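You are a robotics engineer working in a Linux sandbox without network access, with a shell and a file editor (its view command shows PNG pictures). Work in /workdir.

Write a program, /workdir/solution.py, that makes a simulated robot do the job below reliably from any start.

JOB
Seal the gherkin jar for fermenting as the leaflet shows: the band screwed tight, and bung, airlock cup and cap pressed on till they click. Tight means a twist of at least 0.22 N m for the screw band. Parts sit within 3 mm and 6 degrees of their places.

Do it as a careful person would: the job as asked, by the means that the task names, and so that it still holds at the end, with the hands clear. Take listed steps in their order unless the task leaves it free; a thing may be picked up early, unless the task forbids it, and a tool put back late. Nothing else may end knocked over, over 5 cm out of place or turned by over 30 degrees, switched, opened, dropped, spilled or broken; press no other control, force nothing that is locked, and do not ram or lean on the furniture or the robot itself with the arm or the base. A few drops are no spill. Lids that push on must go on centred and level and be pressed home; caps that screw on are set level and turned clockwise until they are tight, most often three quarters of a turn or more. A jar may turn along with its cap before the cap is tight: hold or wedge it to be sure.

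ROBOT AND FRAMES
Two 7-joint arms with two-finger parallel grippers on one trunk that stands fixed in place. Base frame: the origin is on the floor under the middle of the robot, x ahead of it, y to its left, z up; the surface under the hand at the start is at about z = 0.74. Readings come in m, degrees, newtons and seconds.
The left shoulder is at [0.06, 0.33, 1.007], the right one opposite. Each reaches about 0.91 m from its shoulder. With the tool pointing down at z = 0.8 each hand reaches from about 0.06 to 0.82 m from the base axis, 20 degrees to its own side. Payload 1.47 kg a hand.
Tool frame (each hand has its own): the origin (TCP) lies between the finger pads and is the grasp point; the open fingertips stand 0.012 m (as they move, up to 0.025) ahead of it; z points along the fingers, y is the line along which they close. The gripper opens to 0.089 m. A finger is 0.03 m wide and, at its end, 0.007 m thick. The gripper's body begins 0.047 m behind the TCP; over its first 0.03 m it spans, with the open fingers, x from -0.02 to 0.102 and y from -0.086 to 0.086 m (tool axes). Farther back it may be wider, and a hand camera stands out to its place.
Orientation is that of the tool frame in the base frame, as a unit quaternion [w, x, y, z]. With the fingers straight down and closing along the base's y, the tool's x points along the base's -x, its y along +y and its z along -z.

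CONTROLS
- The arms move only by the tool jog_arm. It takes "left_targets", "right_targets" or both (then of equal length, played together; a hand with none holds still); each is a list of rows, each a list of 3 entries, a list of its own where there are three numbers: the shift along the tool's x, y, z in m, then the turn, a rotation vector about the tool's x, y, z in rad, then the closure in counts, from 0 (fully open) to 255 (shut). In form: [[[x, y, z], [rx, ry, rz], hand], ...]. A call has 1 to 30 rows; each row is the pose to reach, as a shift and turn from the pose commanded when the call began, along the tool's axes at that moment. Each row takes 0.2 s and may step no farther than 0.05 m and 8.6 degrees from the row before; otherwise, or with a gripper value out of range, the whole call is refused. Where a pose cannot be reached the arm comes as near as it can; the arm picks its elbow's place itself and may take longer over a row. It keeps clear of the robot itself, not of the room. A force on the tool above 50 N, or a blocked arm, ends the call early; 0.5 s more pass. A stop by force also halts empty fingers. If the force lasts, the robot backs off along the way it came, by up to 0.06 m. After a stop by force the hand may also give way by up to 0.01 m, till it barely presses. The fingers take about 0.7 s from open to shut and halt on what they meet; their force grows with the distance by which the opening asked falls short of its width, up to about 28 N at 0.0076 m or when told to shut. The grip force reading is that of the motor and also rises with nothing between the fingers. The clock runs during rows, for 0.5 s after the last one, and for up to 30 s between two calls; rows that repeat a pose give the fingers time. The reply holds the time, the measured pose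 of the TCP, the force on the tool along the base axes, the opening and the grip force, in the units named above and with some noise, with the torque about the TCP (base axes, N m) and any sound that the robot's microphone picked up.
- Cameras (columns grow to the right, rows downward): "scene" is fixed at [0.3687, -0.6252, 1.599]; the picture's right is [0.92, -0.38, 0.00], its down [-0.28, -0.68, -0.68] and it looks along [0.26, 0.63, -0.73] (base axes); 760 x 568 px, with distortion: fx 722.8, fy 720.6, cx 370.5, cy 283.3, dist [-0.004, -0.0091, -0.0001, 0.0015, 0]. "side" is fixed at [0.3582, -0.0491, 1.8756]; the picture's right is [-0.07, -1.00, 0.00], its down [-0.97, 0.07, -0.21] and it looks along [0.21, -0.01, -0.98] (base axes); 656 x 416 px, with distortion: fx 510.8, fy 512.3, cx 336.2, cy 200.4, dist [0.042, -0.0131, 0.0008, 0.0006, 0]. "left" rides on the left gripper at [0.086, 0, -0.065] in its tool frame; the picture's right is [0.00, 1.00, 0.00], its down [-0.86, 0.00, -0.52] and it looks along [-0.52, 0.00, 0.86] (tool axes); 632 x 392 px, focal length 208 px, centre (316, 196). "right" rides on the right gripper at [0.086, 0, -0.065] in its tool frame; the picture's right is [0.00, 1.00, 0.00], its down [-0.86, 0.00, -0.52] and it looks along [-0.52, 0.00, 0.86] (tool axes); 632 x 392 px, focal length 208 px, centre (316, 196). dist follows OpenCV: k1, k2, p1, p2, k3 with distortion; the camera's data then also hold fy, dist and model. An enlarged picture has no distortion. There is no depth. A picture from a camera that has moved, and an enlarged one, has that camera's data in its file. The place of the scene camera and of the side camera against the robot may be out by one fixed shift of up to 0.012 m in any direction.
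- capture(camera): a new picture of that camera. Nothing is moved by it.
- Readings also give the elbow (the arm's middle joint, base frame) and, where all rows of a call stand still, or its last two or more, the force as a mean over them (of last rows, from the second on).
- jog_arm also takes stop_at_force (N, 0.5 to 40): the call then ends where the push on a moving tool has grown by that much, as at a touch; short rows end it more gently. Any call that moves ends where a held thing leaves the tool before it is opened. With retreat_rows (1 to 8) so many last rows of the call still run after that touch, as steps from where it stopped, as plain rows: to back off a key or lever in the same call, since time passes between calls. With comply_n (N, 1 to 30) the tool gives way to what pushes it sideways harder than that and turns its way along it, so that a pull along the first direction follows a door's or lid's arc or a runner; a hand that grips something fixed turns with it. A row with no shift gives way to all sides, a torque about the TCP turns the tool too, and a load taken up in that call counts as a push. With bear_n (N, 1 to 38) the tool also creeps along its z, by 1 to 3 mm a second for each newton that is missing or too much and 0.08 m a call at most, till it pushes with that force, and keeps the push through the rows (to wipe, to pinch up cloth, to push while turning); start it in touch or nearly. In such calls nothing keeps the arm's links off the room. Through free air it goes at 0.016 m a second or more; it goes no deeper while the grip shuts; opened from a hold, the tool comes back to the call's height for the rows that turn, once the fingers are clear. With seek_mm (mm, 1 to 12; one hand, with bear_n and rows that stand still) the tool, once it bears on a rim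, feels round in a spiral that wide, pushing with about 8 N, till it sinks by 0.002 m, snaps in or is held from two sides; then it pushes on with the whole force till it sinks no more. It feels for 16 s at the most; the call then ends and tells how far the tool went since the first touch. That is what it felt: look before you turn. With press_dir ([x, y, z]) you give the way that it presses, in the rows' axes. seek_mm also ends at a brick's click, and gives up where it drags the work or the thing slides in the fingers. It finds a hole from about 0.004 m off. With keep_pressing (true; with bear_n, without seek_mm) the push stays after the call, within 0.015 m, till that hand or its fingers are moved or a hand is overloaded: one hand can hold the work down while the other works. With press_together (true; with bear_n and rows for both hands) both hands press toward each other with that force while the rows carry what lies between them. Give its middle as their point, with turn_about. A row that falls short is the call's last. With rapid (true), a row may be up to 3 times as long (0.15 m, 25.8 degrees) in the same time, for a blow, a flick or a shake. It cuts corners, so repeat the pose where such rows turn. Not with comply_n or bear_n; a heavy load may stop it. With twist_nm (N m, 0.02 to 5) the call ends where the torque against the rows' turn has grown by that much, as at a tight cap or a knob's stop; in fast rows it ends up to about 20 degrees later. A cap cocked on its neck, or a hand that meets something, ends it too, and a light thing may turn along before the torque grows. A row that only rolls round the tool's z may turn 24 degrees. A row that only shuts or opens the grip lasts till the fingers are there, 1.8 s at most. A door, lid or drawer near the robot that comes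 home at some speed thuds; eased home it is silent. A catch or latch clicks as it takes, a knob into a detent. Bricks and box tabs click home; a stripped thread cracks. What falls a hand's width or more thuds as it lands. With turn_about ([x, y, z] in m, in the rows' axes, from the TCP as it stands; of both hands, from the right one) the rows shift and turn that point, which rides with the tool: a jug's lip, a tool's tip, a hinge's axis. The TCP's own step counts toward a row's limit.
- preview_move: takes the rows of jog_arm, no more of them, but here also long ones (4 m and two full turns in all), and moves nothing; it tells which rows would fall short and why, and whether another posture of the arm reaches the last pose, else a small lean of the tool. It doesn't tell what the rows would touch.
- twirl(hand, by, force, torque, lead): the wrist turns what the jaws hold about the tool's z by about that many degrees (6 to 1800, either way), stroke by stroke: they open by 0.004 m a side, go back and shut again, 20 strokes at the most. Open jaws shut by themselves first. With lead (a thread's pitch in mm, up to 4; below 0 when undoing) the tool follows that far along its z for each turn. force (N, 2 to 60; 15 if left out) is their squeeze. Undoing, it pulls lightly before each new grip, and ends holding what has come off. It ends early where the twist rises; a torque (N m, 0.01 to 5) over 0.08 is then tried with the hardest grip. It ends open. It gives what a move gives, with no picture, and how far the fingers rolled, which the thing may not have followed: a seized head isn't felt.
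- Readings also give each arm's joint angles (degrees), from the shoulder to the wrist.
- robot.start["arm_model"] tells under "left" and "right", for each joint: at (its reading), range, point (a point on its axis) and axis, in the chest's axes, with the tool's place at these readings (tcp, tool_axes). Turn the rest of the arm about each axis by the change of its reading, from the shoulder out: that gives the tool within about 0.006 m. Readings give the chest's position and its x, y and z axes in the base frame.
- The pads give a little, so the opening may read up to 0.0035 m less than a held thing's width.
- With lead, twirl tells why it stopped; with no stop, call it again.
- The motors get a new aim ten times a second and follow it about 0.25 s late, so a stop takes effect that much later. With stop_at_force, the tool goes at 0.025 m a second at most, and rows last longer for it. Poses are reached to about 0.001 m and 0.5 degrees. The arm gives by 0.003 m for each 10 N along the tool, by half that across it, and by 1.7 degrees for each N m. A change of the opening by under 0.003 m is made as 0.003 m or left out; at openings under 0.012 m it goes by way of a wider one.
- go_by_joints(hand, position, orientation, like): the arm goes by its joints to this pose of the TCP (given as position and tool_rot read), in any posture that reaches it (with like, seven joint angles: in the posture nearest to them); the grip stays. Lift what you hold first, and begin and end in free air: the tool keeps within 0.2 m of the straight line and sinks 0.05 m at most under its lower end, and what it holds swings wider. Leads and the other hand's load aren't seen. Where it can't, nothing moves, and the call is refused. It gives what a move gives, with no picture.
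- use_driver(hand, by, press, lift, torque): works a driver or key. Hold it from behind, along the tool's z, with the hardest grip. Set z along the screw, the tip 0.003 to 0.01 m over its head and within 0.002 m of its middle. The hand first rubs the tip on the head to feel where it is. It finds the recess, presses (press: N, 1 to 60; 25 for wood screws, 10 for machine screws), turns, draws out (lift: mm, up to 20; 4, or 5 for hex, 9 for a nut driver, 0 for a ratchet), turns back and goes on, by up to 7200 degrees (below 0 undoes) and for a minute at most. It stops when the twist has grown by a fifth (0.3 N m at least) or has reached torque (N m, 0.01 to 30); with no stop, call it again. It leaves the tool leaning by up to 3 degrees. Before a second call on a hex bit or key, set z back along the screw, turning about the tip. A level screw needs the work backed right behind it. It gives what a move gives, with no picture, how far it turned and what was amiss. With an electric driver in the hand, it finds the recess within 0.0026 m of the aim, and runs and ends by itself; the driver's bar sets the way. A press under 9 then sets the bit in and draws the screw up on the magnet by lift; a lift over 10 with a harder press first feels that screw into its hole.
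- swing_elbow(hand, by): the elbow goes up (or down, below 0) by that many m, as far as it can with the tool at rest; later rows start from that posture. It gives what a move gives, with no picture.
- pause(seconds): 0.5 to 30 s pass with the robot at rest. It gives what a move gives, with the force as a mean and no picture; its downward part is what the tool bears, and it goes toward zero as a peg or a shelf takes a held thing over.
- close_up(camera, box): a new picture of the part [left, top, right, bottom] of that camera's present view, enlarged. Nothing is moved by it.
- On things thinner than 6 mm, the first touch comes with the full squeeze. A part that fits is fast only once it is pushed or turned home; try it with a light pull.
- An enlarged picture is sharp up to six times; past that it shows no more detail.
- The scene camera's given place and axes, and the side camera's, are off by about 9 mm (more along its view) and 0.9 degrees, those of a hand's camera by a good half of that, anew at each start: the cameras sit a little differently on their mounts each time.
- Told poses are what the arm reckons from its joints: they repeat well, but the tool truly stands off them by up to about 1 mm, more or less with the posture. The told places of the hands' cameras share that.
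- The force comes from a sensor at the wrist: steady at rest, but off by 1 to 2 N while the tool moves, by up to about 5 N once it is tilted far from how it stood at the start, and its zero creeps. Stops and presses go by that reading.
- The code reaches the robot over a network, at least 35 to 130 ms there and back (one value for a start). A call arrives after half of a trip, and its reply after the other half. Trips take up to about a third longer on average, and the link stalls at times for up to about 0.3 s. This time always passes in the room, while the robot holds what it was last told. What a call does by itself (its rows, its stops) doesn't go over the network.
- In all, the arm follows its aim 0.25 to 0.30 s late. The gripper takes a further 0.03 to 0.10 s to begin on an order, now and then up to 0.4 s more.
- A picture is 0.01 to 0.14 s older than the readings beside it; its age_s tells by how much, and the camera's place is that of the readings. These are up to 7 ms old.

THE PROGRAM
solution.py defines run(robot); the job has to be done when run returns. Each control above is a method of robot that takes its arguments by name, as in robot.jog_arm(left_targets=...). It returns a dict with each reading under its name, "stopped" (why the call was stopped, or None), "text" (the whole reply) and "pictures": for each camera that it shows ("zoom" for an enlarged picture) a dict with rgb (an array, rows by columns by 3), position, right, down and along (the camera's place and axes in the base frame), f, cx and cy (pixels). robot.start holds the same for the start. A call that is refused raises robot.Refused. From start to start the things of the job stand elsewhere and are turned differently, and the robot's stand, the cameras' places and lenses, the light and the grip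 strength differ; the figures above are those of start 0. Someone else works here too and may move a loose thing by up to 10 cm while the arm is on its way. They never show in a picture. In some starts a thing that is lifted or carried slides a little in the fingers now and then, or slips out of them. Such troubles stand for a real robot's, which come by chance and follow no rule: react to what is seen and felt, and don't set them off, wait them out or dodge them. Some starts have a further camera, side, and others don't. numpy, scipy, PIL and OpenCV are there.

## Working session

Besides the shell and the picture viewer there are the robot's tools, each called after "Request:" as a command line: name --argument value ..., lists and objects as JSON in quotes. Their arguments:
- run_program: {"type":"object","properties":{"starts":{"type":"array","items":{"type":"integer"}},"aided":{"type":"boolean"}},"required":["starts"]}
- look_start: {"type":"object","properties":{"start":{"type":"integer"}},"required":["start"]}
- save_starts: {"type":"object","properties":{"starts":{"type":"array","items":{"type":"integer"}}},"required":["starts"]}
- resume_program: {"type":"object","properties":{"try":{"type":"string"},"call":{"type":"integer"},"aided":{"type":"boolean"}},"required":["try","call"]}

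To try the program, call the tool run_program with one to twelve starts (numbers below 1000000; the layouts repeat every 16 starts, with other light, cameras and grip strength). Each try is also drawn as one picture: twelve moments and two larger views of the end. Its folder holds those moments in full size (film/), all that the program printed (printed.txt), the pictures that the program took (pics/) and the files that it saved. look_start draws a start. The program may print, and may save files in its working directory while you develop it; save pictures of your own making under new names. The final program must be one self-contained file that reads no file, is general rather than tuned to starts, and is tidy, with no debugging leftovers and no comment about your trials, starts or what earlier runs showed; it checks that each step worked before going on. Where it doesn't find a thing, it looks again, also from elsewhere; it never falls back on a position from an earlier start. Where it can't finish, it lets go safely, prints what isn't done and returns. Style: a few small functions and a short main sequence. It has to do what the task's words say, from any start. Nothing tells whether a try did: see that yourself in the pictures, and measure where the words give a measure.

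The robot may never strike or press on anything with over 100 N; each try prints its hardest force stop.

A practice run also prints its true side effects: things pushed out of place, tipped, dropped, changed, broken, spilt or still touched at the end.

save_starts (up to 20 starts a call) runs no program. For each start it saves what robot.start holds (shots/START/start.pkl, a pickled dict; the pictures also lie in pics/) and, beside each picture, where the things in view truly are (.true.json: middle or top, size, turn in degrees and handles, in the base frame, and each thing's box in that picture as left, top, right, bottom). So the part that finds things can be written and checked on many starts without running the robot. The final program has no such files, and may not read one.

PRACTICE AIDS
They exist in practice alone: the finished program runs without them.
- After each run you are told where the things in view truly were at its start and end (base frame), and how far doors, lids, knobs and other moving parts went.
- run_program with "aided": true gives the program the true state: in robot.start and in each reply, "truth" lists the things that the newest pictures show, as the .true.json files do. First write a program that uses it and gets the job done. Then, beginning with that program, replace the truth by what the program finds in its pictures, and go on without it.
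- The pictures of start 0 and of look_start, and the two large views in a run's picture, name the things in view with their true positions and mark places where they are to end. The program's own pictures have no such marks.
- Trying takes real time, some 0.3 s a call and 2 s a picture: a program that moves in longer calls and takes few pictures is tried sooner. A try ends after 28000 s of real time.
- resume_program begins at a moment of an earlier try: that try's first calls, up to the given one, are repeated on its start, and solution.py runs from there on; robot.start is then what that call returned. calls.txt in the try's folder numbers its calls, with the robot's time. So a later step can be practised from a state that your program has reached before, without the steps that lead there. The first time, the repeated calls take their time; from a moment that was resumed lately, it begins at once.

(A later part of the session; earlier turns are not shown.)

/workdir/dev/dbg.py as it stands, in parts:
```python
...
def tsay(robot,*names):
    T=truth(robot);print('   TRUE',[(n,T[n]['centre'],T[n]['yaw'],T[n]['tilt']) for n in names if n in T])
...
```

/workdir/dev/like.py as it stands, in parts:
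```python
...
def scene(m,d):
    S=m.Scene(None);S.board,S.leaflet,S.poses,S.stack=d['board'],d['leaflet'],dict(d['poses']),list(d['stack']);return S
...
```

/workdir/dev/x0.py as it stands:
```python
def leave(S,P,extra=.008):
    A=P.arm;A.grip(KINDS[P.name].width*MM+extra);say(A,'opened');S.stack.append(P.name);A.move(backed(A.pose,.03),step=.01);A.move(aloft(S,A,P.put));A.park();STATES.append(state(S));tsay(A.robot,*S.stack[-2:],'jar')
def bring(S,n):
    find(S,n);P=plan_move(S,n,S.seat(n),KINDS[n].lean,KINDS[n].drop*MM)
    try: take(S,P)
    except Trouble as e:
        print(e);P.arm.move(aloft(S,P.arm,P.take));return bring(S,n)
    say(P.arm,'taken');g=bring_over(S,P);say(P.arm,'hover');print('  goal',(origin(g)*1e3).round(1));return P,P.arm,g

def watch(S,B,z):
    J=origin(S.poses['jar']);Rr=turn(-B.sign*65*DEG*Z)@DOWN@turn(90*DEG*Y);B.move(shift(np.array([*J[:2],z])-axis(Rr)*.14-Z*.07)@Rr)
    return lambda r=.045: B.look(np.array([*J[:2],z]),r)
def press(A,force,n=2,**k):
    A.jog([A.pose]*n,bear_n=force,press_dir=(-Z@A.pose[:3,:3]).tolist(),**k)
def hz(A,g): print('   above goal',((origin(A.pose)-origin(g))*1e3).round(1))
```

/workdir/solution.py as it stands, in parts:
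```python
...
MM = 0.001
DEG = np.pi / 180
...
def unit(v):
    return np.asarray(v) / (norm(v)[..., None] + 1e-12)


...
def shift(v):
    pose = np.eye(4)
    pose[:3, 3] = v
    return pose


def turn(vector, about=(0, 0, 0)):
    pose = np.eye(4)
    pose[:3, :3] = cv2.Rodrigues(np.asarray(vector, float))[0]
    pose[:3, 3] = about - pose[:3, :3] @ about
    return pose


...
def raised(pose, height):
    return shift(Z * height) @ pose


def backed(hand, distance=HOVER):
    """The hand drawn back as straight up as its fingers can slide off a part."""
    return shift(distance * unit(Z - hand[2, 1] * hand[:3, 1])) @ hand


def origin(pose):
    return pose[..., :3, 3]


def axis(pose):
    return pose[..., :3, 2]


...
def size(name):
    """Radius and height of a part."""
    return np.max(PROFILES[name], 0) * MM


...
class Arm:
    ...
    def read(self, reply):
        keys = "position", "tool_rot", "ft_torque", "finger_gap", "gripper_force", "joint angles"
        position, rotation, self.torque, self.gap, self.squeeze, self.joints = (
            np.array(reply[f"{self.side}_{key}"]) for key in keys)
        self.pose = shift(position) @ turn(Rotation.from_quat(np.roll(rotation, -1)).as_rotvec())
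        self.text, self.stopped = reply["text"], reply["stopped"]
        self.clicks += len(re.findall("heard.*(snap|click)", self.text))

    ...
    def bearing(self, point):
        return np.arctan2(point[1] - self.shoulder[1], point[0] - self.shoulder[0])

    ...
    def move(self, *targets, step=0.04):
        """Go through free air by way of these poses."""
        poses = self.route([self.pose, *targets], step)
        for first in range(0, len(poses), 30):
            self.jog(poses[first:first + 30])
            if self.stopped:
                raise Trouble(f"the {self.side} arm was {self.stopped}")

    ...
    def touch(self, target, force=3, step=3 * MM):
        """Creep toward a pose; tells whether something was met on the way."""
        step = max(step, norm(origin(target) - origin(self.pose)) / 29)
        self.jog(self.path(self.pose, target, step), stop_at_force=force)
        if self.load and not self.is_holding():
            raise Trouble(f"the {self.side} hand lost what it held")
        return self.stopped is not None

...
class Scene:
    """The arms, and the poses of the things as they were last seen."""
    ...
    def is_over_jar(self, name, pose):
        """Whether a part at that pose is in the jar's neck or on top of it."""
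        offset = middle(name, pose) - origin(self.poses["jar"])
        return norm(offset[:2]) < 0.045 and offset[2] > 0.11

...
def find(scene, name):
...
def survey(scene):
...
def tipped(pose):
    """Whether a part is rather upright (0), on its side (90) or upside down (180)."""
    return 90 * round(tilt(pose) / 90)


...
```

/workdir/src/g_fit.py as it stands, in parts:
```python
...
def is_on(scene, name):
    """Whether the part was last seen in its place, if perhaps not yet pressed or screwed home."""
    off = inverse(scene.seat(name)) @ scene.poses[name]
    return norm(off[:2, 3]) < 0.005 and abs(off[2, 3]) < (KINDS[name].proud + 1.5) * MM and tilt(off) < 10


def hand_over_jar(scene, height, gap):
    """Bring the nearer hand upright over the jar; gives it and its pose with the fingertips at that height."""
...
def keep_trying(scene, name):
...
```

```bash
cd /workdir && cat src/g_fit.py; sed -n 95,200p runs/079_start5017/calls.txt | tr '\n' ';'; ls runs/079_start5017/pics | grep png | tr '\n' ' '
```

```text
# ---------------------------------------------------------------- fitting a part

GOES_ON = {"weight": "jar", "seal": "jar", "lid": "seal", "band": "lid",
           "bung": "lid", "cup": "bung", "bell": "cup", "cap": "cup"}

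# The opening of the jaws that press a part home, and the force.
PRESSES = {"seal": (0.036, 35), "lid": (0.012, 20), "bung": (0.008, 38), "cup": (0.018, 38), "cap": (0.014, 38)}
CLICKING, LOOSE = ("bung", "cup", "cap"), ("weight", "seal", "bell")
TIGHT = 0.33  # N m, well over the 0.22 that is asked


def over_stack(scene, plan, height):
    """The tool's pose that has the part over its seat, and that high over all that is on the jar."""
    seat = scene.seat(plan.name)
    return raised(aim(plan, seat), scene.top() - seat[2, 3] + height)


def measure_stack(scene, plan):
    """Measure the jar's place by what a part goes on, with the hand as it is when it brings that part."""
    arm, base = plan.arm, GOES_ON[plan.name]
    arm.move(arm.leaned(over_stack(scene, plan, 0.04)))
    scene.centre_on(mouth(base, sight(scene, arm, base, scene.seat(base), level=base != "cup").pose))


def look_ahead(scene, plan):
    """Measure the jar with the empty hand, so that the part needn't be held up meanwhile."""
    arm = plan.arm
    scene.use(arm)
    arm.move(scene.aloft(arm, plan.put))
    arm.grip(plan.width + SPARE)
    measure_stack(scene, plan)
    arm.move(scene.aloft(arm, plan.put))


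def fetch(scene, name):
    """Get a part into a hand so that it can be fitted; if need be, by way of the other hand or a better spot."""
    staged = False
    for _ in range(4):
        if plan := plan_fitting(scene, name):
            look_ahead(scene, plan)
            take(scene, plan)
            return plan
        if tipped(scene.poses[name]) and name != "cup" and (plans := plan_passing(scene, name)):
            look_ahead(scene, plans[1])
            pass_over(scene, *plans)
            return plans[1]
        staged = not staged and stage(scene, name)
        if not staged:
            move_jar(scene, hemmed=name)
        find(scene, name)
    raise Trouble(f"no hand can take the {name} as it lies")


def lower_in(scene, plan):
    """Lower the held part into its place; tells whether it went in."""
    name, arm, kind = plan.name, plan.arm, KINDS[plan.name]
    check_hold(plan)
    home = aim(plan, scene.seat(name))
    arm.settle(over_stack(scene, plan, 0.006))
    met = arm.touch(raised(home, -3 * MM), force=2, step=MM)
    for options in ({"rows": 8}, {"rows": 2, "seek_mm": 3}):
        if name not in LOOSE and arm.pose[2, 3] - home[2, 3] > (kind.proud - 1) * MM:
            arm.press(10, **options)
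    return met and arm.pose[2, 3] - home[2, 3] < max(kind.proud, kind.drop + 3) * MM


def put_on(scene, plan):
    """Carry the held part over the jar, and leave it in its place."""
    name, arm = plan.name, plan.arm
    carry(scene, plan, over_stack(scene, plan, 0.02))
    for _ in range(3):
        if lower_in(scene, plan):
            if name not in LOOSE:
                scene.centre_on(origin(arm.pose @ plan.hold))
            if name == "bung":  # It is top-heavy, so it has to be wedged in its hole.
                arm.press(18)
            return let_go(scene, plan)
        arm.move(raised(arm.pose, 0.03))
        measure_stack(scene, plan)
    raise Trouble(f"the {name} doesn't go into its place")


def is_on(scene, name):
    """Whether the part was last seen in its place, if perhaps not yet pressed or screwed home."""
    off = inverse(scene.seat(name)) @ scene.poses[name]
    return norm(off[:2, 3]) < 0.005 and abs(off[2, 3]) < (KINDS[name].proud + 1.5) * MM and tilt(off) < 10


def hand_over_jar(scene, height, gap):
    """Bring the nearer hand upright over the jar; gives it and its pose with the fingertips at that height."""
    point = origin(scene.poses["jar"]) + (height + fingertip(gap)) * Z
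    arm = scene.arms_for(point)[0]
    hand = arm.facing(point) @ DOWN
    scene.use(arm)
    scene.lift(arm)
    arm.move(scene.aloft(arm, hand))
    arm.grip(gap)
    arm.settle(raised(hand, max(scene.top() - BOARD - height, 0) + 0.018))
    return arm, hand


def centre_seal(scene):
    """The seal is as wide as the neck, so closing the jaws on both, from two sides, centres it."""
    arm, hand = hand_over_jar(scene, 0.142, 0.066)
    for twist in (45, -45):
        arm.touch(hand @ turn(twist * DEG * Z))
        arm.grip(0.051)
        arm.grip(0.066)
    scene.centre_on(origin(arm.pose))


def press_home(scene, name):
    """Press a part down with the fingertips, till it clicks if it is one that does."""
    def is_home():
        return name not in CLICKING or any(arm.clicks for arm in scene.arms)

    gap, force = PRESSES[name]
    arm, hand = hand_over_jar(scene, KINDS[name].seat * MM + size(name)[1], gap)
    if not arm.touch(raised(hand, -0.005), step=2 * MM):
        raise Trouble(f"the {name} isn't under the fingertips")
    arm.push(force)
    if not is_home():
        arm.press(force, rows=30)
    arm.jog([raised(arm.pose, 0.02)] * 4)
    arm.move(arm.leaned(backed(hand)))
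    if not is_home():
        raise Trouble(f"the {name} didn't click")


def hold_jar(arm, hand):
    """Grip the jar's shoulder from the side."""
    arm.grip(0.09)
    arm.move(*way_out(hand)[:0:-1])
    if arm.touch(way_out(hand)[0], force=4):
        raise Trouble("the fingers met something on their way to the jar")
    arm.touch(hand, force=6)
    arm.grip(0.075)


def way_out(hand):
    return [raised(hand @ shift(-back * Z), up) for back, up in ((0, 0.008), (0.09, 0.008), (0.12, 0.1))]


def turn_band(arm, start):
    """Turn the band, stroke by stroke, till it is tight. The first stroke also pushes it onto the thread."""
    for stroke in range(12):
        arm.grip(0.05)
        push = MM * Z * (stroke == 0)
        arm.jog([arm.pose @ turn(5 * k * DEG * Z) @ shift(min(k, 4) * push) for k in range(1, 21)], twist_nm=0.15)
        stiff = arm.stopped
        arm.grip(0.071)
        arm.move(shift(origin(arm.pose) - origin(start)) @ start)
        if stiff and tighten(arm):
            return
    raise Trouble("the band doesn't get tight")


def tighten(arm):
    """Turn on by single degrees; tells whether the twist came up to what is wanted."""
    slack, twist = arm.torque[2], 0
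    arm.grip(0)
    for _ in range(15):
        arm.jog([arm.pose @ turn(DEG * Z)])
        twist = arm.torque[2] - slack
        if twist > TIGHT:
            break
    arm.grip(0.071)
    return twist > TIGHT


def screw_band(scene):
    """One hand holds the jar while the other turns the band."""
    arm, hand = hand_over_jar(scene, 0.145, 0.071)
    holder, = set(scene.arms) - {arm}
    frame = holder.facing(origin(hand)) @ turn(holder.sign * 45 * DEG * Z)
    start = frame @ turn(50 * DEG * Z) @ DOWN
    hold = raised(frame, BOARD + 0.126 - frame[2, 3]) @ DOWN @ turn(90 * DEG * Y) @ shift(-0.003 * Z)
    arm.settle(raised(start, 0.03))
    if arm.touch(start):
        raise Trouble("the fingers met something on their way to the band")
    try:
        hold_jar(holder, hold)
        turn_band(arm, start)
    finally:
        holder.grip(0.09)
        holder.move(*way_out(holder.pose))
        scene.park(holder)
    arm.move(backed(start), backed(hand))


def check_seat(scene, name, home=True):
    """Look from close by whether a part sits level and at its height; or, before it is home, nearly so."""
    seat = scene.seat(name)
    proud, lean = (3.5 * MM, 6) if home else ((KINDS[name].proud + 1.5) * MM, 10)
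    arm = scene.arms_for(origin(seat))[0]
    scene.use(arm)
    scene.lift(arm)
    arm.move(arm.leaned(arm.facing([*seat[:2, 3], scene.top() + 0.07]) @ DOWN))
    fit = sight(scene, arm, name, raised(seat, 0 if home else proud / 2))
    scene.poses[name] = fit.pose
    if evidence(scene, name, fit) < FAIR or abs(fit.pose[2, 3] - seat[2, 3]) > proud or tilt(fit.pose) > lean:
        raise Trouble(f"the {name} isn't seated")
    if home and name not in ("weight", "bell"):
        scene.centre_on(middle(name, fit.pose))


def slide_bell(arm, top, way):
    """Reach into the cup with a corner of the shut fingers and drag the bell by its top.

    Turning it to and fro meanwhile makes it slide rather than tip.
    """
    hover = arm.pose
    hand = arm.facing(top + way / 2) @ DOWN @ turn(45 * DEG * Y) @ shift([0.0155, 0, -fingertip(0)])
    drag = [shift(min(k / 18, 1) * way) @ turn(15 * DEG * np.sin(min(k / 12, 2) * np.pi) * Z, top)
            for k in range(1, 27)]
    arm.grip(0)
    arm.move(raised(hand, 0.04))
    arm.settle(raised(hand, 0.01))
    arm.touch(raised(hand, -0.003), force=2, step=0.5 * MM)
    arm.jog([raised(arm.pose, -MM)] * 3)
    arm.jog([step @ arm.pose for step in drag])
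    arm.jog([raised(arm.pose, 0.002 * k) for k in range(1, 8)])
    arm.move(raised(arm.pose, 0.03), hover)
    arm.grip(0.03)


def centre_bell(scene):
    """The bell slides the last bit by itself and may land against the cup's wall."""
    arm = scene.arms_for(origin(scene.seat("bell")))[0]
    for _ in range(5):
        views = close_views(scene, arm, "bell", scene.seat("bell"))
        bell, cup = (fit_near([name], views, scene.seat(name), level=True) for name in ("bell", "cup"))
        if min(bell.share, cup.share) < LIKELY:
            raise Trouble("the bell isn't to be seen in the cup")
        top = mouth("bell", bell.pose)
        way = (mouth("cup", cup.pose) - top) * [1, 1, 0]
        if norm(way) < 1.4 * MM:
            return
        slide_bell(arm, top, unit(way) * min(norm(way), 3.5 * MM))
    raise Trouble("the bell stays off centre")


def fit_on(scene, name):
    if name == PARTS[0] or not jar_is_handy(scene):
        move_jar(scene)
    scene.centre_on(mouth("jar", scene.poses["jar"]))
    if not is_on(scene, name):
        for arm in scene.arms:
            arm.clicks = 0
        put_on(scene, fetch(scene, name))
    scene.stack.append(name)
    if name not in LOOSE:
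        check_seat(scene, name, home=False)
    if name == "seal":
        centre_seal(scene)
    if name == "band":
        screw_band(scene)
    if name in PRESSES:
        press_home(scene, name)
    check_seat(scene, name)
    if name == "bell":
        centre_bell(scene)
    for arm in scene.arms:
        scene.park(arm)


# ---------------------------------------------------------------- the job

def put_away(scene, plan):
    """Set a held part down at the nearest place that the arm manages: a free spot, or where it was taken."""
    name, arm, taken = plan.name, plan.arm, scene.poses[plan.name]
    goals = [goal for tip in resting_tips(scene, name) for goal in resting_poses(scene, name, tip)]
    goals += [] if scene.is_over_jar(name, taken) else [taken]
    for goal in sorted(goals, key=lambda goal: norm((middle(name, goal) - origin(arm.pose))[:2]).round(2)):
        put = approach(scene, arm, name, goal, inverse(plan.hold), plan.width + SPARE, 0)
        if put is not None and arm.is_holding():
            try:
                set_down(scene, replace(plan, put=put), goal, doubt=extent(name))
            except Trouble:
                scene.park(arm)


def empty_hand(arm):
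    """Lower whatever a hand holds till it rests on something, and loosen the fingers."""
    with suppress(Trouble):
        if arm.is_holding():
            arm.touch(raised(arm.pose, TABLE - arm.pose[2, 3]))
    with suppress(Trouble):
        arm.grip(arm.gap + 0.004)
    arm.load = ()


def clear_hands(scene):
    """Draw both hands back; one that still holds a part goes last, and puts it away."""
    carrier = scene.carried and scene.carried.arm
    for arm in sorted(scene.arms, key=lambda arm: arm is carrier):
        arm.update()
        if arm is carrier and arm.is_holding():
            put_away(scene, scene.carried)
        empty_hand(arm)
        scene.park(arm)
    scene.carried = None


def keep_trying(scene, name):
    for attempt in range(8):
        try:
            if attempt or name not in scene.poses:
                find(scene, "jar")
                find(scene, name)
            return fit_on(scene, name)
        except Trouble as trouble:
            print(f"{name}: {trouble}")
            clear_hands(scene)
            scene.stack = [part for part in scene.stack if part != name]
    raise Trouble(f"the {name} could not be fitted")


def run(robot):
    scene = Scene(robot)
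    try:
        survey(scene)
        for name in PARTS:
            keep_trying(scene, name)
        print("The jar is sealed.")
    except Trouble as trouble:
        print(f"Stopped: {trouble}. Not fitted: {', '.join(name for name in PARTS if name not in scene.stack)}.")
    finally:
        clear_hands(scene)
95 200.1 s jog_arm;96 204.1 s jog_arm;97 205.9 s jog_arm;98 207.1 s jog_arm;99 208.7 s jog_arm;100 209.0 s preview_move;101 210.8 s jog_arm;102 210.9 s close_up;103 212.7 s jog_arm;104 212.8 s close_up;105 213.6 s jog_arm;106 215.5 s jog_arm;107 220.9 s jog_arm;108 221.8 s go_by_joints;109 221.9 s preview_move;110 224.1 s preview_move;111 225.7 s jog_arm;112 232.4 s jog_arm;113 232.7 s preview_move;114 234.8 s jog_arm;115 234.9 s close_up;116 237.1 s jog_arm;117 237.2 s close_up;118 238.1 s jog_arm;119 241.0 s jog_arm;120 241.8 s jog_arm;121 242.7 s jog_arm;122 243.5 s jog_arm;123 246.3 s jog_arm;124 247.5 s jog_arm;125 248.9 s jog_arm;126 249.0 s close_up;127 256.9 s jog_arm;128 256.9 s close_up;129 258.1 s jog_arm;130 264.2 s jog_arm;131 265.4 s jog_arm;132 267.1 s jog_arm;133 268.7 s jog_arm;134 272.4 s jog_arm;135 272.5 s close_up;136 274.1 s jog_arm;137 274.2 s close_up;138 280.4 s jog_arm;139 283.7 s go_by_joints;140 283.8 s preview_move;141 287.0 s jog_arm;142 288.4 s jog_arm;143 289.4 s jog_arm;144 289.7 s preview_move;145 291.3 s jog_arm;146 291.4 s close_up;147 293.1 s jog_arm;148 293.1 s close_up;149 294.0 s jog_arm;150 295.4 s jog_arm;151 296.4 s jog_arm;152 299.0 s jog_arm;153 299.3 s preview_move;154 300.8 s jog_arm;155 300.9 s close_up;156 302.4 s jog_arm;157 302.4 s close_up;158 303.3 s jog_arm;159 305.4 s jog_arm;160 306.2 s jog_arm;161 307.0 s jog_arm;162 307.9 s jog_arm;163 310.7 s jog_arm;164 311.9 s jog_arm;165 313.3 s jog_arm;166 313.4 s close_up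;167 317.6 s jog_arm;168 317.7 s close_up;169 319.0 s jog_arm;170 319.8 s jog_arm;171 320.6 s jog_arm;172 321.4 s jog_arm;173 321.9 s jog_arm;174 323.0 s pause;175 324.2 s jog_arm;176 325.3 s pause;177 326.3 s jog_arm;178 327.7 s jog_arm;179 330.9 s jog_arm;180 331.8 s go_by_joints;181 334.8 s jog_arm;182 334.9 s close_up;183 336.5 s jog_arm;184 336.6 s close_up;185 339.8 s jog_arm;186 340.7 s go_by_joints;187 343.3 s jog_arm;188 343.4 s close_up;189 345.8 s jog_arm;190 345.9 s close_up;191 351.4 s jog_arm;192 353.0 s go_by_joints;193 356.4 s jog_arm;194 356.5 s capture;195 359.3 s jog_arm;196 359.4 s capture;197 361.4 s jog_arm;198 361.5 s capture;199 363.3 s jog_arm;200 364.3 s go_by_joints;000_left.png 000_right.png 000_scene.png 000_side.png 009_zoom.png 011_zoom.png 013_zoom.png 016_zoom.png 019_zoom.png 022_zoom.png 024_zoom.png 026_zoom.png 031_right.png 034_right.png 036_right.png 041_left.png 044_left.png 046_left.png 051_zoom.png 054_zoom.png 057_zoom.png 059_zoom.png 062_zoom.png 064_zoom.png 067_zoom.png 069_zoom.png 074_zoom.png 076_zoom.png 080_zoom.png 082_zoom.png 085_zoom.png 087_zoom.png 090_zoom.png 092_zoom.png 097_zoom.png 099_zoom.png 106_zoom.png 108_zoom.png 124_zoom.png 126_zoom.png 139_zoom.png 141_zoom.png 151_zoom.png 153_zoom.png 161_zoom.png 163_zoom.png 173_zoom.png 175_zoom.png 183_zoom.png 185_zoom.png 195_zoom.png 197_zoom.png 212_zoom.png 214_zoom.png 218_zoom.png 220_zoom.png 225_right.png 227_right.png 229_right.png 233_left.png 235_left.png 238_left.png 240_zoom.png 242_zoom.png 244_zoom.png 246_zoom.png 251_zoom.png 253_zoom.png 255_zoom.png 257_zoom.png 260_zoom.png 262_zoom.png 264_zoom.png 266_zoom.png 269_zoom.png 271_zoom.png 273_zoom.png 275_zoom.png 278_zoom.png 280_zoom.png 288_zoom.png 290_zoom.png 292_zoom.png 294_zoom.png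 297_zoom.png 299_zoom.png 301_zoom.png 303_zoom.png 305_zoom.png 307_zoom.png 310_zoom.png 312_zoom.png 320_zoom.png 322_zoom.png 324_zoom.png 326_zoom.png 329_zoom.png 331_zoom.png 333_zoom.png 335_zoom.png 337_zoom.png 339_zoom.png 342_zoom.png 344_zoom.png 352_zoom.png 354_zoom.png 356_zoom.png 358_zoom.png 361_zoom.png 363_zoom.png 365_zoom.png 367_zoom.png 369_zoom.png 371_zoom.png 374_zoom.png 376_zoom.png 384_zoom.png 386_zoom.png 388_zoom.png 390_zoom.png 392_zoom.png 394_zoom.png 397_zoom.png 399_zoom.png 401_zoom.png 403_zoom.png 405_zoom.png 407_zoom.png 416_zoom.png 418_zoom.png 420_zoom.png 422_zoom.png 424_zoom.png 426_zoom.png 428_zoom.png 430_zoom.png 432_zoom.png 435_zoom.png 437_zoom.png 439_zoom.png 447_zoom.png 449_zoom.png 451_zoom.png 453_zoom.png 455_zoom.png 458_zoom.png 460_zoom.png 462_zoom.png 464_zoom.png 466_zoom.png 468_zoom.png 470_zoom.png 
```

View /workdir/runs/079_start5017/film.png

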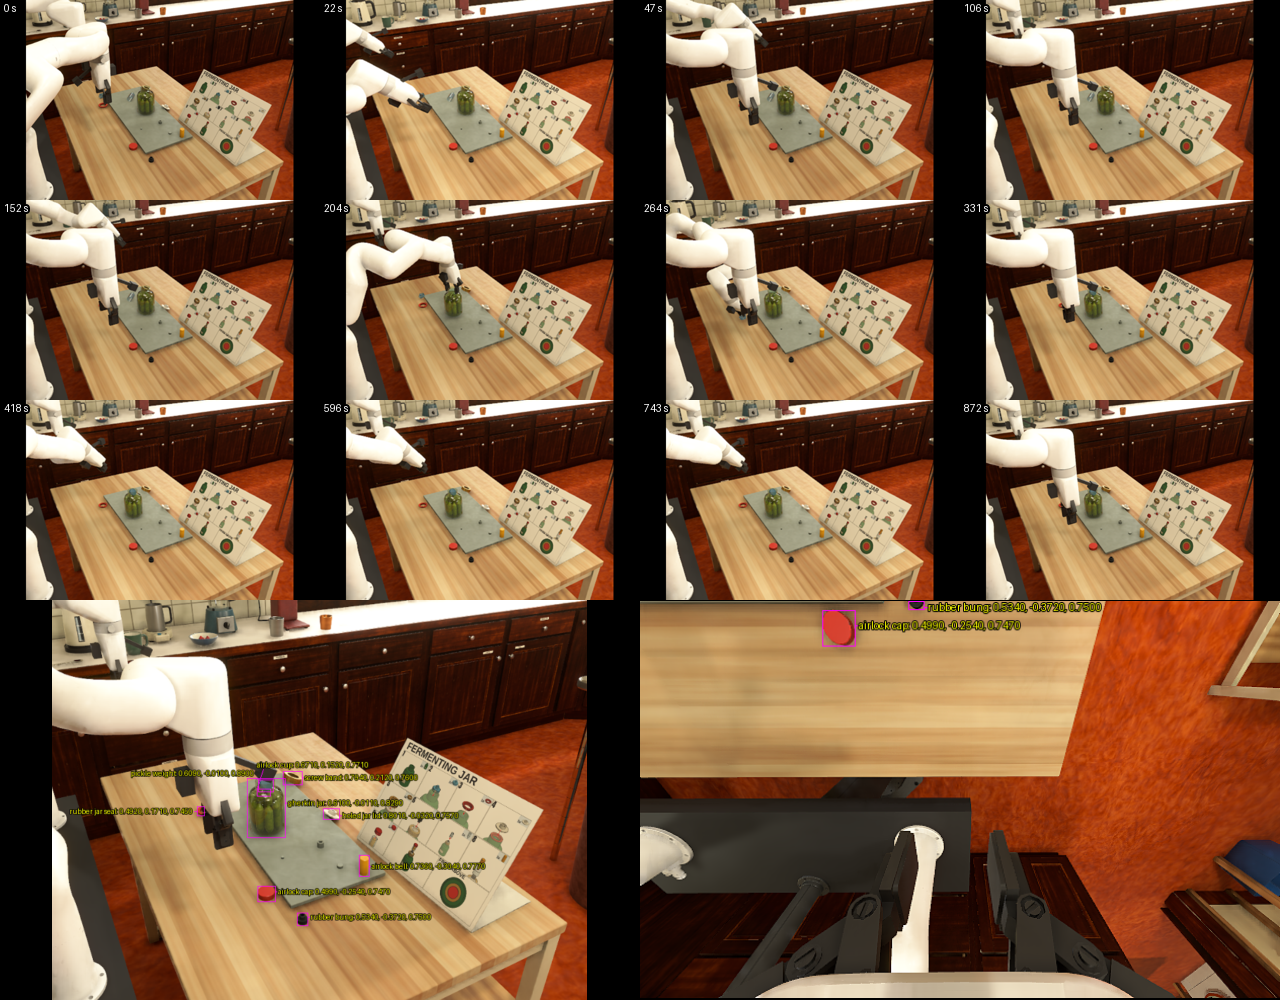

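```bash
cd /workdir && cat dev/mont.py | head -30; python - <<'E'
from PIL import Image, ImageDraw
import glob
ns=[195,197,212,214,218,220,240,242,244,246,251,253,255,257,260,262,264,266,269,271,273,275,278,280]
W,H=400,248
im=Image.new('RGB',(W*4,H*6))
for i,n in enumerate(ns):
    p=Image.open(f'runs/079_start5017/pics/{n}_zoom.png').resize((W,H))
    ImageDraw.Draw(p).text((3,3),str(n),fill=(255,0,0))
    im.paste(p,((i%4)*W,(i//4)*H))
im.save('pics/m.png')
E
```

```text
import pickle,numpy as np,cv2
def load(run): return pickle.load(open(f'/workdir/runs/{run}/log.pkl','rb'))
def mont(ims,name,cols=4,w=None,labels=None):
    h=max(i.shape[0] for i in ims);W=max(i.shape[1] for i in ims)
    k=1 if w is None else w/W
    h=int(round(h*k));W=int(round(W*k));rows=(len(ims)+cols-1)//cols
    out=np.zeros((rows*h,cols*W,3),np.uint8)
    for n,i in enumerate(ims):
        i=cv2.resize(i,(min(W,int(round(i.shape[1]*k))),min(h,int(round(i.shape[0]*k)))),interpolation=cv2.INTER_AREA).copy()
        if labels: cv2.putText(i,str(labels[n]),(2,12),0,.42,(255,255,0),1,cv2.LINE_AA)
        out[n//cols*h:n//cols*h+i.shape[0],n%cols*W:n%cols*W+i.shape[1]]=i
    cv2.imwrite(f'/workdir/pics/{name}.png',out[...,::-1])
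```

View /workdir/pics/m.png

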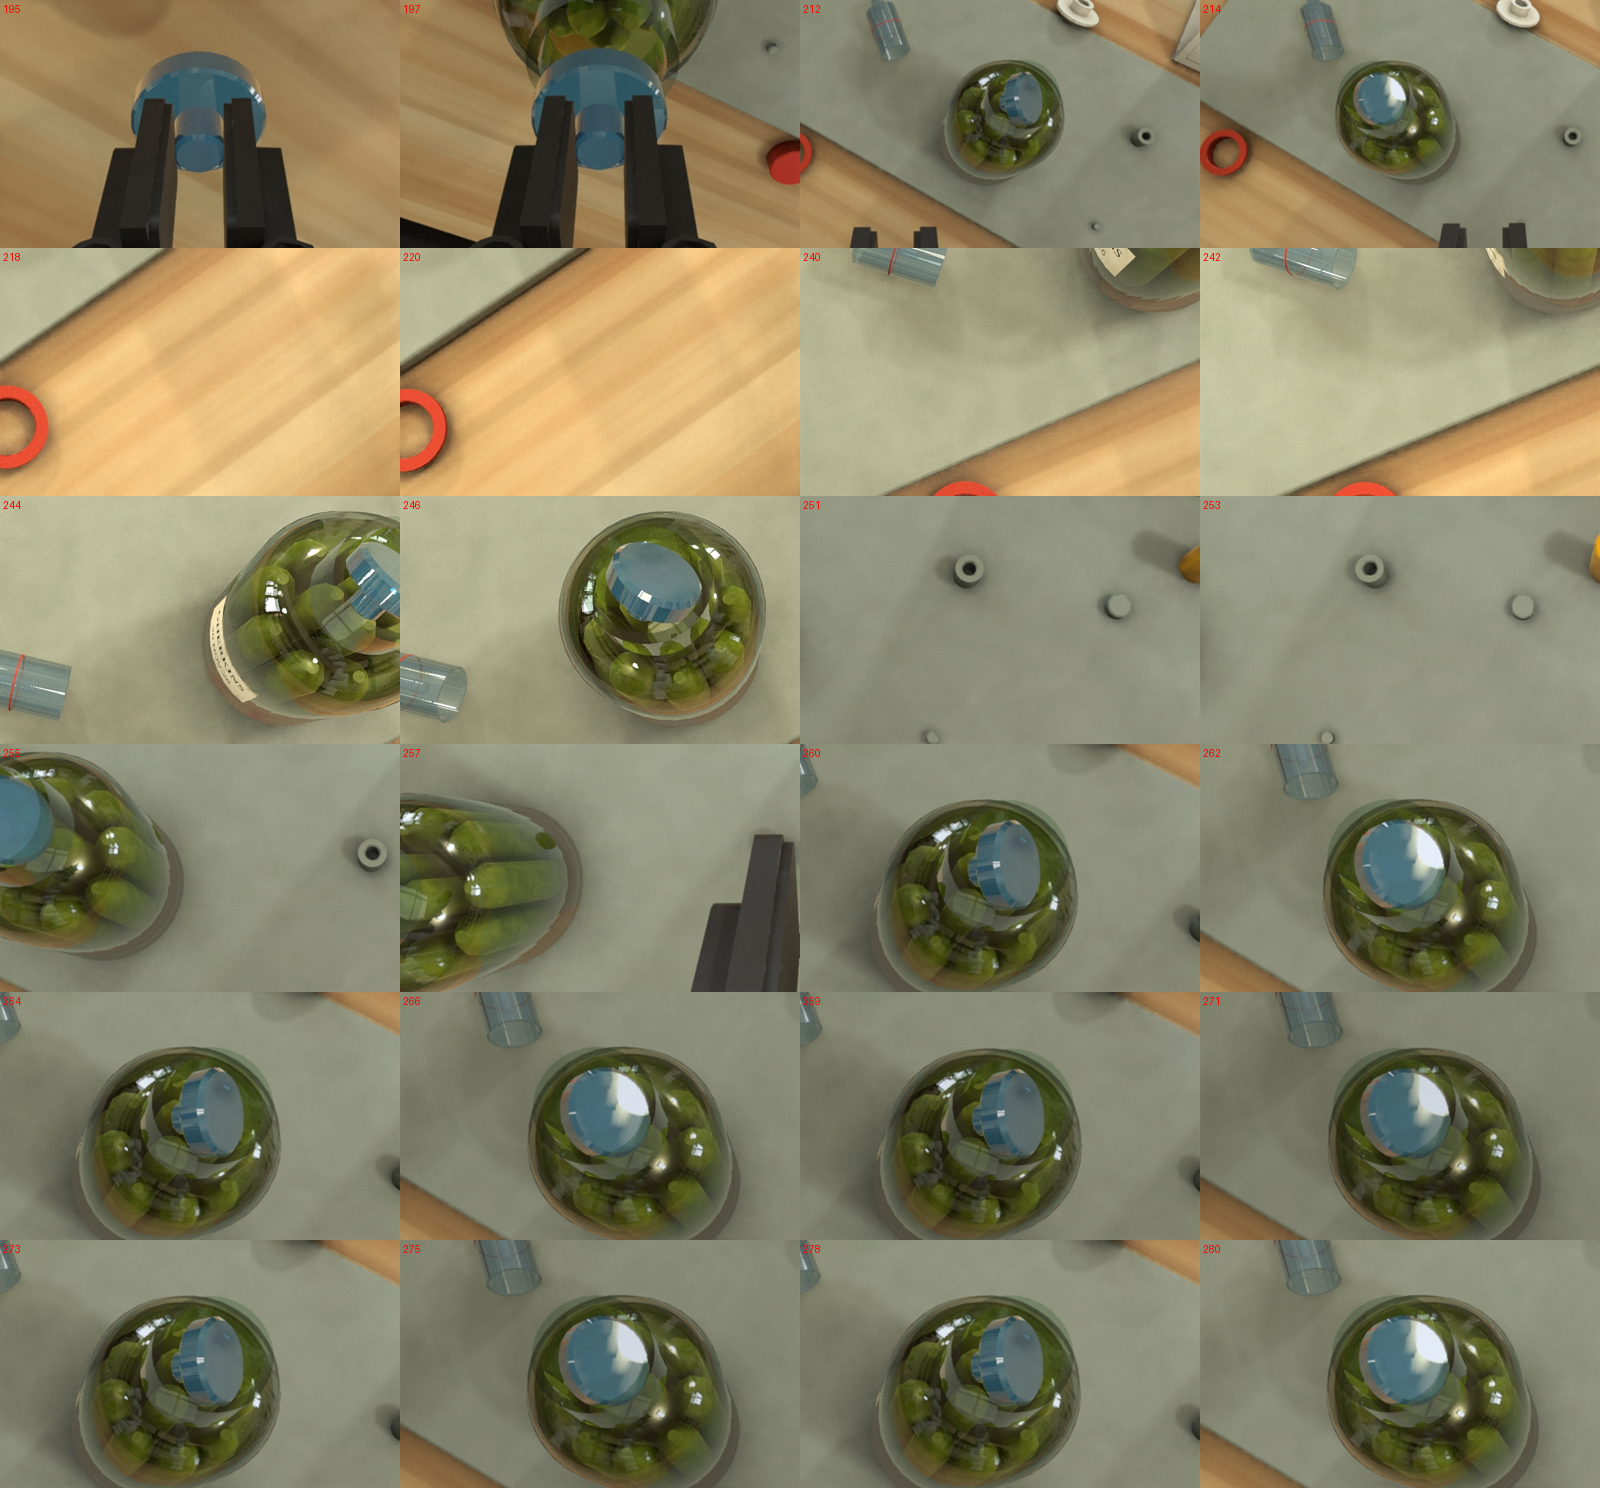

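```bash
cd /workdir && cp -r src src_v3 && cat mk.sh dev/dbg.py dev/k1.py dev/k2.py | head -170
```

```text
#!/bin/bash
cd /workdir; cat src/*.py ${1:+dev/x0.py dev/$1.py} dev/dbg.py > solution.py; python -m pyflakes solution.py 2>/dev/null | grep -v redefinition

# ---- development only
import pickle,time,traceback
np.set_printoptions(precision=4,suppress=True,linewidth=170)
_out=open('out.txt','w');_print=print
def print(*a): _print(*a,file=_out,flush=True)
LOG=[];TAG=['']
NAMES={'gherkin jar':'jar','pickle weight':'weight','rubber jar seal':'seal','holed jar lid':'lid','screw band':'band','rubber bung':'bung','airlock cup':'cup','airlock bell':'bell','airlock cap':'cap'}
_pic=Arm.picture;_read=Arm.read
def _picture(s,box=None):
    v=_pic(s,box);v.n=len(LOG);LOG.append(dict(tag=TAG[0],side=s.side,pic=dict(rgb=v.rgb.astype(np.uint8),f=v.f,cx=v.centre[0]+.5,cy=v.centre[1]+.5),hand=v.hand,mount=s.mount,gap=v.gap,load=v.load));return v
def _rd(s,r): _read(s,r);s.reply=r
Arm.picture=_picture;Arm.read=_rd
def say(s,tag=''):
    print(f"{s.reply['t']:.0f}",tag,s.side[0],(origin(s.pose)*1e3).round(1),'F',np.round(s.reply[s.side+'_wrist_force'],1),'T',s.torque.round(3),'gap',s.gap,s.reply[s.side+'_gripper_force'],[l.split('; the commanded')[0].replace('the force on the tool changed by as much as was asked','touch') for l in s.text.split('\n') if not l.startswith(('left_','right_','chest','t:')) and 'joints allow' not in l])
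def truth(robot):
    T={}
    for c in ('side','scene'):
        try: t=robot.capture(camera=c).get('truth') or []
        except robot.Refused: continue
        T.update({NAMES[x['name']]:x for x in t if x['name'] in NAMES})
    return T
def tsay(robot,*names):
    T=truth(robot);print('   TRUE',[(n,T[n]['centre'],T[n]['yaw'],T[n]['tilt']) for n in names if n in T])
_fp=fit_part
def fit_part(names,views,poses,shifts,**k):
    name=names[0]
    import inspect as I
    t=time.process_time();f=_fp(names,views,poses,shifts,**k);who=I.stack()[1].function;who=I.stack()[2].function if who=='fit_near' else {'inspect':'rough'}.get(who,who)
    FITS.append(dict(name=names,who=who,views=[v.n for v in views],own=bool(np.allclose(views[0].hand,np.eye(4))),poses=poses,shifts=shifts,k=k,pose=f.pose,share=f.share))
    for v in views*(who!='right_way_round'): LOG[v.n]['tag']=f'{who[:7]} {name} {f.share:.2f}';LOG[v.n]['fit']=(names,v.hand@inverse(v.hand)@f.pose if not FITS[-1]['own'] else LOG[v.n]['hand']@f.pose)
    if who in('rough','right_way_round'): return f
    p0=poses[len(poses)//2];print(f'  #{views[0].n}',who,name,(middle(name,f.pose)*1e3).round(1),'d',((middle(name,f.pose)-middle(name,p0))*1e3).round(1),f'tilt {angle(axis(f.pose),Z)/DEG:.1f} da {angle(axis(f.pose),axis(p0))/DEG:.1f} sh {f.share:.2f} {time.process_time()-t:.1f}s');return f
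FITS=[]
_pm=plan_move;_pp=plan_passing
def pd(p): return p and f"{p.arm.side} pitch {180-angle(axis(p.hold),Z)/DEG:.0f} w {p.width*1e3:.0f} hold {(origin(p.hold)*1e3).round(1)} to {origin(p.put@p.hold).round(2)} lean/twist {[(round(norm(l)/DEG),round(w/DEG)) for l,w,_ in map(p.arm.lean_and_twist,(p.take,p.put))]}"
def plan_move(scene,name,goals,*a,**k):
    t=time.process_time();p=_pm(scene,name,goals,*a,**k);print('PLAN',name,a,pd(p),f'{time.process_time()-t:.1f}s');return p
def plan_passing(scene,name):
    t=time.process_time();p=_pp(scene,name);print('PASS',name,p and '\n     '.join(map(pd,p)),f'{time.process_time()-t:.1f}s');return p
def state(S): return dict(board=S.board,leaflet=S.leaflet,poses=dict(S.poses),stack=list(S.stack),mounts=[a.mount for a in S.arms],t=max(a.reply['t'] for a in S.arms))
STATES=[]
def restore(robot,run,i=-1):
    S=Scene(robot);d=pickle.load(open(f'/workdir/runs/{run}/fits.pkl','rb'))[1][i];S.board,S.leaflet,S.poses,S.stack=d['board'],d['leaflet'],d['poses'],d['stack']
    for a,m in zip(S.arms,d['mounts']): a.mount=m
    return S
_grip=Arm.grip
def _g(s,gap):
    _grip(s,gap)
    if s.gap>gap+.002 and gap!=.05: say(s,'grip')
Arm.grip=_g
def cnt(gap): return int(round((89.8-gap)/.355))
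_run=run
def run(robot):
    try: _run(robot)
    except Exception: print(traceback.format_exc()[-700:]);_print(traceback.format_exc()[-150:])
    finally: pickle.dump(LOG,open('log.pkl','wb'));pickle.dump((FITS,STATES),open('fits.pkl','wb'))
_jog=Arm.jog
def _j(s,poses,**o):
    _jog(s,poses,**o)
    if s.stopped or 'heard' in s.text or o.get('bear_n',0)>1:
        import inspect as I
        say(s,I.stack()[1].function+'<'+I.stack()[2].function+f' left {(s.pose[2,3]-poses[-1][2,3])*1e3:.1f}')
Arm.jog=_j
_ti=tighten
def tighten(arm):
    g=arm.grip;arm.grip=lambda gap:(gap and say(arm,'tight'),_grip(arm,gap));r=_ti(arm);del arm.grip;return r
_fo=fit_on
def fit_on(S,n):
    STATES.append(state(S));print('==',n,'state',len(STATES)-1,'t',STATES[-1]['t'])
    try: _fo(S,n)
    finally:
        if S.arms[0].robot.start.get('truth') is not None: tsay(S.arms[0].robot,n,'jar')
_rw=right_way_round
def right_way_round(n,V,f):
    g=_rw(n,V,f)
    if g is not f: print('  flipped',n,round(f.score),round(g.score),f'{g.share:.2f}')
    return g

_rd2=Arm.read
def _rd3(s,r):
    _rd2(s,r);j=np.array(r[s.side+'_joint angles']);e=r[s.side+'_elbow'];odd=(abs(j[4])>100,abs(j[0])>140 or abs(j[2])>150,e[2]<1.03)
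    if odd!=getattr(s,'odd',(False,)*3): print(f"  POSTURE {r['t']:.0f}",s.side[0],j.round().astype(int),e[2],origin(s.pose).round(2))
    s.odd=odd
    if 'leant' in s.text: print('LEANT',r['t'],re.findall('.*leant.*',s.text))
Arm.read=_rd3
_sb=slide_bell
def slide_bell(arm,top,way): print('  SLIDE',(way*1e3).round(1));_sb(arm,top,way)
_ca=carry
def carry(S,plan,goal):
    a=plan.arm;j=a.joints.round().astype(int);tw=a.is_twisted();h=a.home;t=a.reply['t']
    a.home=lambda:(print('  DETOUR'),h())
    try: _ca(S,plan,goal)
    finally: del a.home;print('  CARRY',plan.name,'TWISTED'*int(tw),j,'->',a.joints.round().astype(int),f"{a.reply['t']-t:.1f}s")
def run(robot):
    import glob
    for d in glob.glob('/workdir/runs/074_*'):
        st=pickle.load(open(d+'/fits.pkl','rb'))[1]
        for i,x in enumerate(st):
            if abs(x['t']-robot.start['t'])<0.3 and x['stack'][-1]=='band' and d[-4:] in('3018','3024'): S=restore(robot,d.split('/')[-1],i)
    keep_trying(S,'bung')
def run(robot):
    S=Scene(robot);survey(S)
    spots=[(0.385,0.32),(0.35,-0.36),(0.34,0.2),(0.36,-0.45)]
    k=int(abs(S.board[1,3])*1e4)%4
    move_jar(S)
    for i,n in enumerate(PARTS[:3]):
        if n not in S.poses: find(S,n)
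        try:
            p=plan_move(S,n,[shift([*spots[(i+k)%4],TABLE])],(0,-70,70))
            g=p.put@p.hold;old=S.poses[n];take(S,p);set_down(S,p,g);S.park(p.arm);S.poses[n]=old
        except Exception as e: print('prep failed',e);clear_hands(S)
        keep_trying(S,n)
```

```bash
cd /workdir && python - <<'E'
p='src/g_fit.py';s=open(p).read()
s=s.replace('''def centre_seal(scene):''','''def roll_weight(scene):
    """Stroke across the jar's mouth, so that a weight that has toppled into the neck rolls upright."""
    arm, hand = hand_over_jar(scene, size("jar")[1] + 0.003, 0)
    way = -unit(axis(scene.poses["weight"]) * [1, 1, 0])
    square_on = (np.arctan2(way[1], way[0]) - arm.bearing(origin(hand)) + 45 * DEG) % (90 * DEG) - 45 * DEG
    start = shift(-0.045 * way) @ turn(square_on * Z, origin(hand)) @ hand
    arm.move(raised(start, 0.018))
    arm.touch(start)
    arm.touch(shift(0.05 * way) @ start, step=MM)
    arm.move(backed(arm.pose))
    find(scene, "weight")


def centre_seal(scene):''')
s=s.replace('''    if not is_on(scene, name):
        for arm in scene.arms:''','''    if name == "weight" and scene.is_over_jar(name, scene.poses[name]) and tipped(scene.poses[name]):
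        roll_weight(scene)
    if not is_on(scene, name):
        for arm in scene.arms:''')
open(p,'w').write(s)
E
cat > dev/m1.py <<'E'
def run(robot):
    S=Scene(robot);tsay(robot,'weight','jar');survey(S)
    keep_trying(S,'weight')
E
cat src/*.py dev/m1.py dev/dbg.py > solution.py
```

```text
(no output)
```

Request:
resume_program --try "079_start5017" --call 180 --aided true

```text
start 5017: the program ran to its end; ended at 1113 s after 462 calls; force stops 0; side effects: none; picture: runs/080_start5017/film.png
truly, at the start (base frame, m): gherkin jar middle [0.682, -0.017, 0.829], turned 167.0 degrees; pickle weight middle [0.513, 0.271, 0.759], turned -65.0 degrees; rubber jar seal middle [0.492, 0.171, 0.745], turned -108.0 degrees; holed jar lid middle [0.801, -0.032, 0.757], turned -117.0 degrees; airlock bell middle [0.736, -0.304, 0.777], turned -107.0 degrees; screw band middle [0.794, 0.212, 0.76], turned 16.0 degrees; rubber bung middle [0.534, -0.372, 0.75], turned -29.0 degrees; airlock cup middle [0.669, 0.154, 0.771], turned -38.0 degrees; airlock cap middle [0.499, -0.254, 0.747], turned -28.0 degrees; pickling board middle [0.657, -0.027, 0.755], turned -90.0 degrees
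truly, at the end (base frame, m): gherkin jar middle [0.61, -0.011, 0.829], turned 167.0 degrees; pickle weight middle [0.61, -0.012, 0.89], turned -45.0 degrees; rubber jar seal middle [0.492, 0.171, 0.745], turned -108.0 degrees; holed jar lid middle [0.802, -0.032, 0.757], turned -117.0 degrees; airlock bell middle [0.736, -0.304, 0.777], turned -107.0 degrees; screw band middle [0.794, 0.212, 0.76], turned 15.0 degrees; rubber bung middle [0.534, -0.372, 0.75], turned -29.0 degrees; airlock cup middle [0.671, 0.152, 0.771], turned -41.0 degrees; airlock cap middle [0.499, -0.254, 0.747], turned -28.0 degrees
File "solution.py", line 1674, in keep_trying
    raise Trouble(f"the {name} could not be fitted")
<run_path>.Trouble: the weight could not be fitted
```

```bash
cd /workdir && grep -v "sightings\|inspect" runs/080_start5017/out.txt | cut -c1-220 | head -70
```

```text
   TRUE [('weight', [0.609, -0.01, 0.89], -47.0, 135), ('jar', [0.61, -0.011, 0.829], 167.0, 0)]
== weight state 0 t 511.6
534 touch<roll_weight left 0.8 r [605.3   1.  932.6] F [-0.1  1.5  0.9] T [-0.02  0.    0.01] gap 0.0 22.7 ['stopped in row 23 (right hand): touch']
PLAN weight ((0, 10), 0.0) None 0.2s
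PASS weight None 0.5s
PLAN weight ((0, -70, 70),) None 0.2s
PLAN weight ((90, 20, 160),) None 4.4s
PLAN weight ((0, 10), 0.0) None 0.0s
PASS weight None 0.3s
PLAN weight ((0, -70, 70),) None 0.1s
PLAN weight ((90, 20, 160),) None 4.2s
PLAN weight ((0, 10), 0.0) None 0.0s
PASS weight None 0.4s
PLAN weight ((0, -70, 70),) None 0.2s
PLAN weight ((90, 20, 160),) None 4.5s
PLAN weight ((0, 10), 0.0) None 0.0s
PASS weight None 0.4s
PLAN weight ((0, -70, 70),) None 0.2s
PLAN weight ((90, 20, 160),) None 4.0s
   TRUE [('weight', [0.61, -0.012, 0.89], -47.0, 135), ('jar', [0.61, -0.011, 0.829], 167.0, 0)]
weight: no hand can take the weight as it lies
== weight state 1 t 598.1
615 touch<roll_weight left 0.7 r [604.7   0.7 932.5] F [-0.6  1.9  1.2] T [-0.05 -0.01  0.  ] gap 0.0 22.8 ['stopped in row 23 (right hand): touch']
PLAN weight ((0, 10), 0.0) None 0.0s
PASS weight None 0.4s
PLAN weight ((0, -70, 70),) None 0.2s
PLAN weight ((90, 20, 160),) None 4.6s
PLAN weight ((0, 10), 0.0) None 0.0s
PASS weight None 0.4s
PLAN weight ((0, -70, 70),) None 0.1s
PLAN weight ((90, 20, 160),) None 3.0s
PLAN weight ((0, 10), 0.0) None 0.0s
PASS weight None 0.4s
PLAN weight ((0, -70, 70),) None 0.2s
PLAN weight ((90, 20, 160),) None 3.7s
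PLAN weight ((0, 10), 0.0) None 0.0s
PASS weight None 0.5s
PLAN weight ((0, -70, 70),) None 0.2s
PLAN weight ((90, 20, 160),) None 3.5s
   TRUE [('weight', [0.61, -0.012, 0.89], -46.0, 135), ('jar', [0.61, -0.011, 0.829], 167.0, 0)]
weight: no hand can take the weight as it lies
== weight state 2 t 675.5
693 touch<roll_weight left 1.5 r [606.2   0.  933.3] F [-0.7  1.8  1.6] T [-0.03 -0.01  0.  ] gap 0.0 22.6 ['stopped in row 23 (right hand): touch']
PLAN weight ((0, 10), 0.0) None 0.0s
PASS weight None 0.4s
PLAN weight ((0, -70, 70),) None 0.2s
PLAN weight ((90, 20, 160),) None 3.4s
PLAN weight ((0, 10), 0.0) None 0.0s
PASS weight None 0.4s
PLAN weight ((0, -70, 70),) None 0.1s
PLAN weight ((90, 20, 160),) None 2.9s
PLAN weight ((0, 10), 0.0) None 0.0s
PASS weight None 0.4s
PLAN weight ((0, -70, 70),) None 0.1s
PLAN weight ((90, 20, 160),) None 2.9s
PLAN weight ((0, 10), 0.0) None 0.0s
PASS weight None 0.3s
PLAN weight ((0, -70, 70),) None 0.1s
PLAN weight ((90, 20, 160),) None 3.5s
   TRUE [('weight', [0.61, -0.012, 0.89], -46.0, 135), ('jar', [0.61, -0.011, 0.829], 167.0, 0)]
weight: no hand can take the weight as it lies
== weight state 3 t 750.1
768 touch<roll_weight left 2.4 r [607.3  -0.2 934.2] F [-0.8  1.5  1.4] T [-0.01 -0.01  0.  ] gap 0.0 22.7 ['stopped in row 23 (right hand): touch']
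PLAN weight ((0, 10), 0.0) None 0.0s
PASS weight None 0.2s
PLAN weight ((0, -70, 70),) None 0.1s
PLAN weight ((90, 20, 160),) None 3.0s
PLAN weight ((0, 10), 0.0) None 0.0s
PASS weight None 0.3s
PLAN weight ((0, -70, 70),) None 0.1s
```

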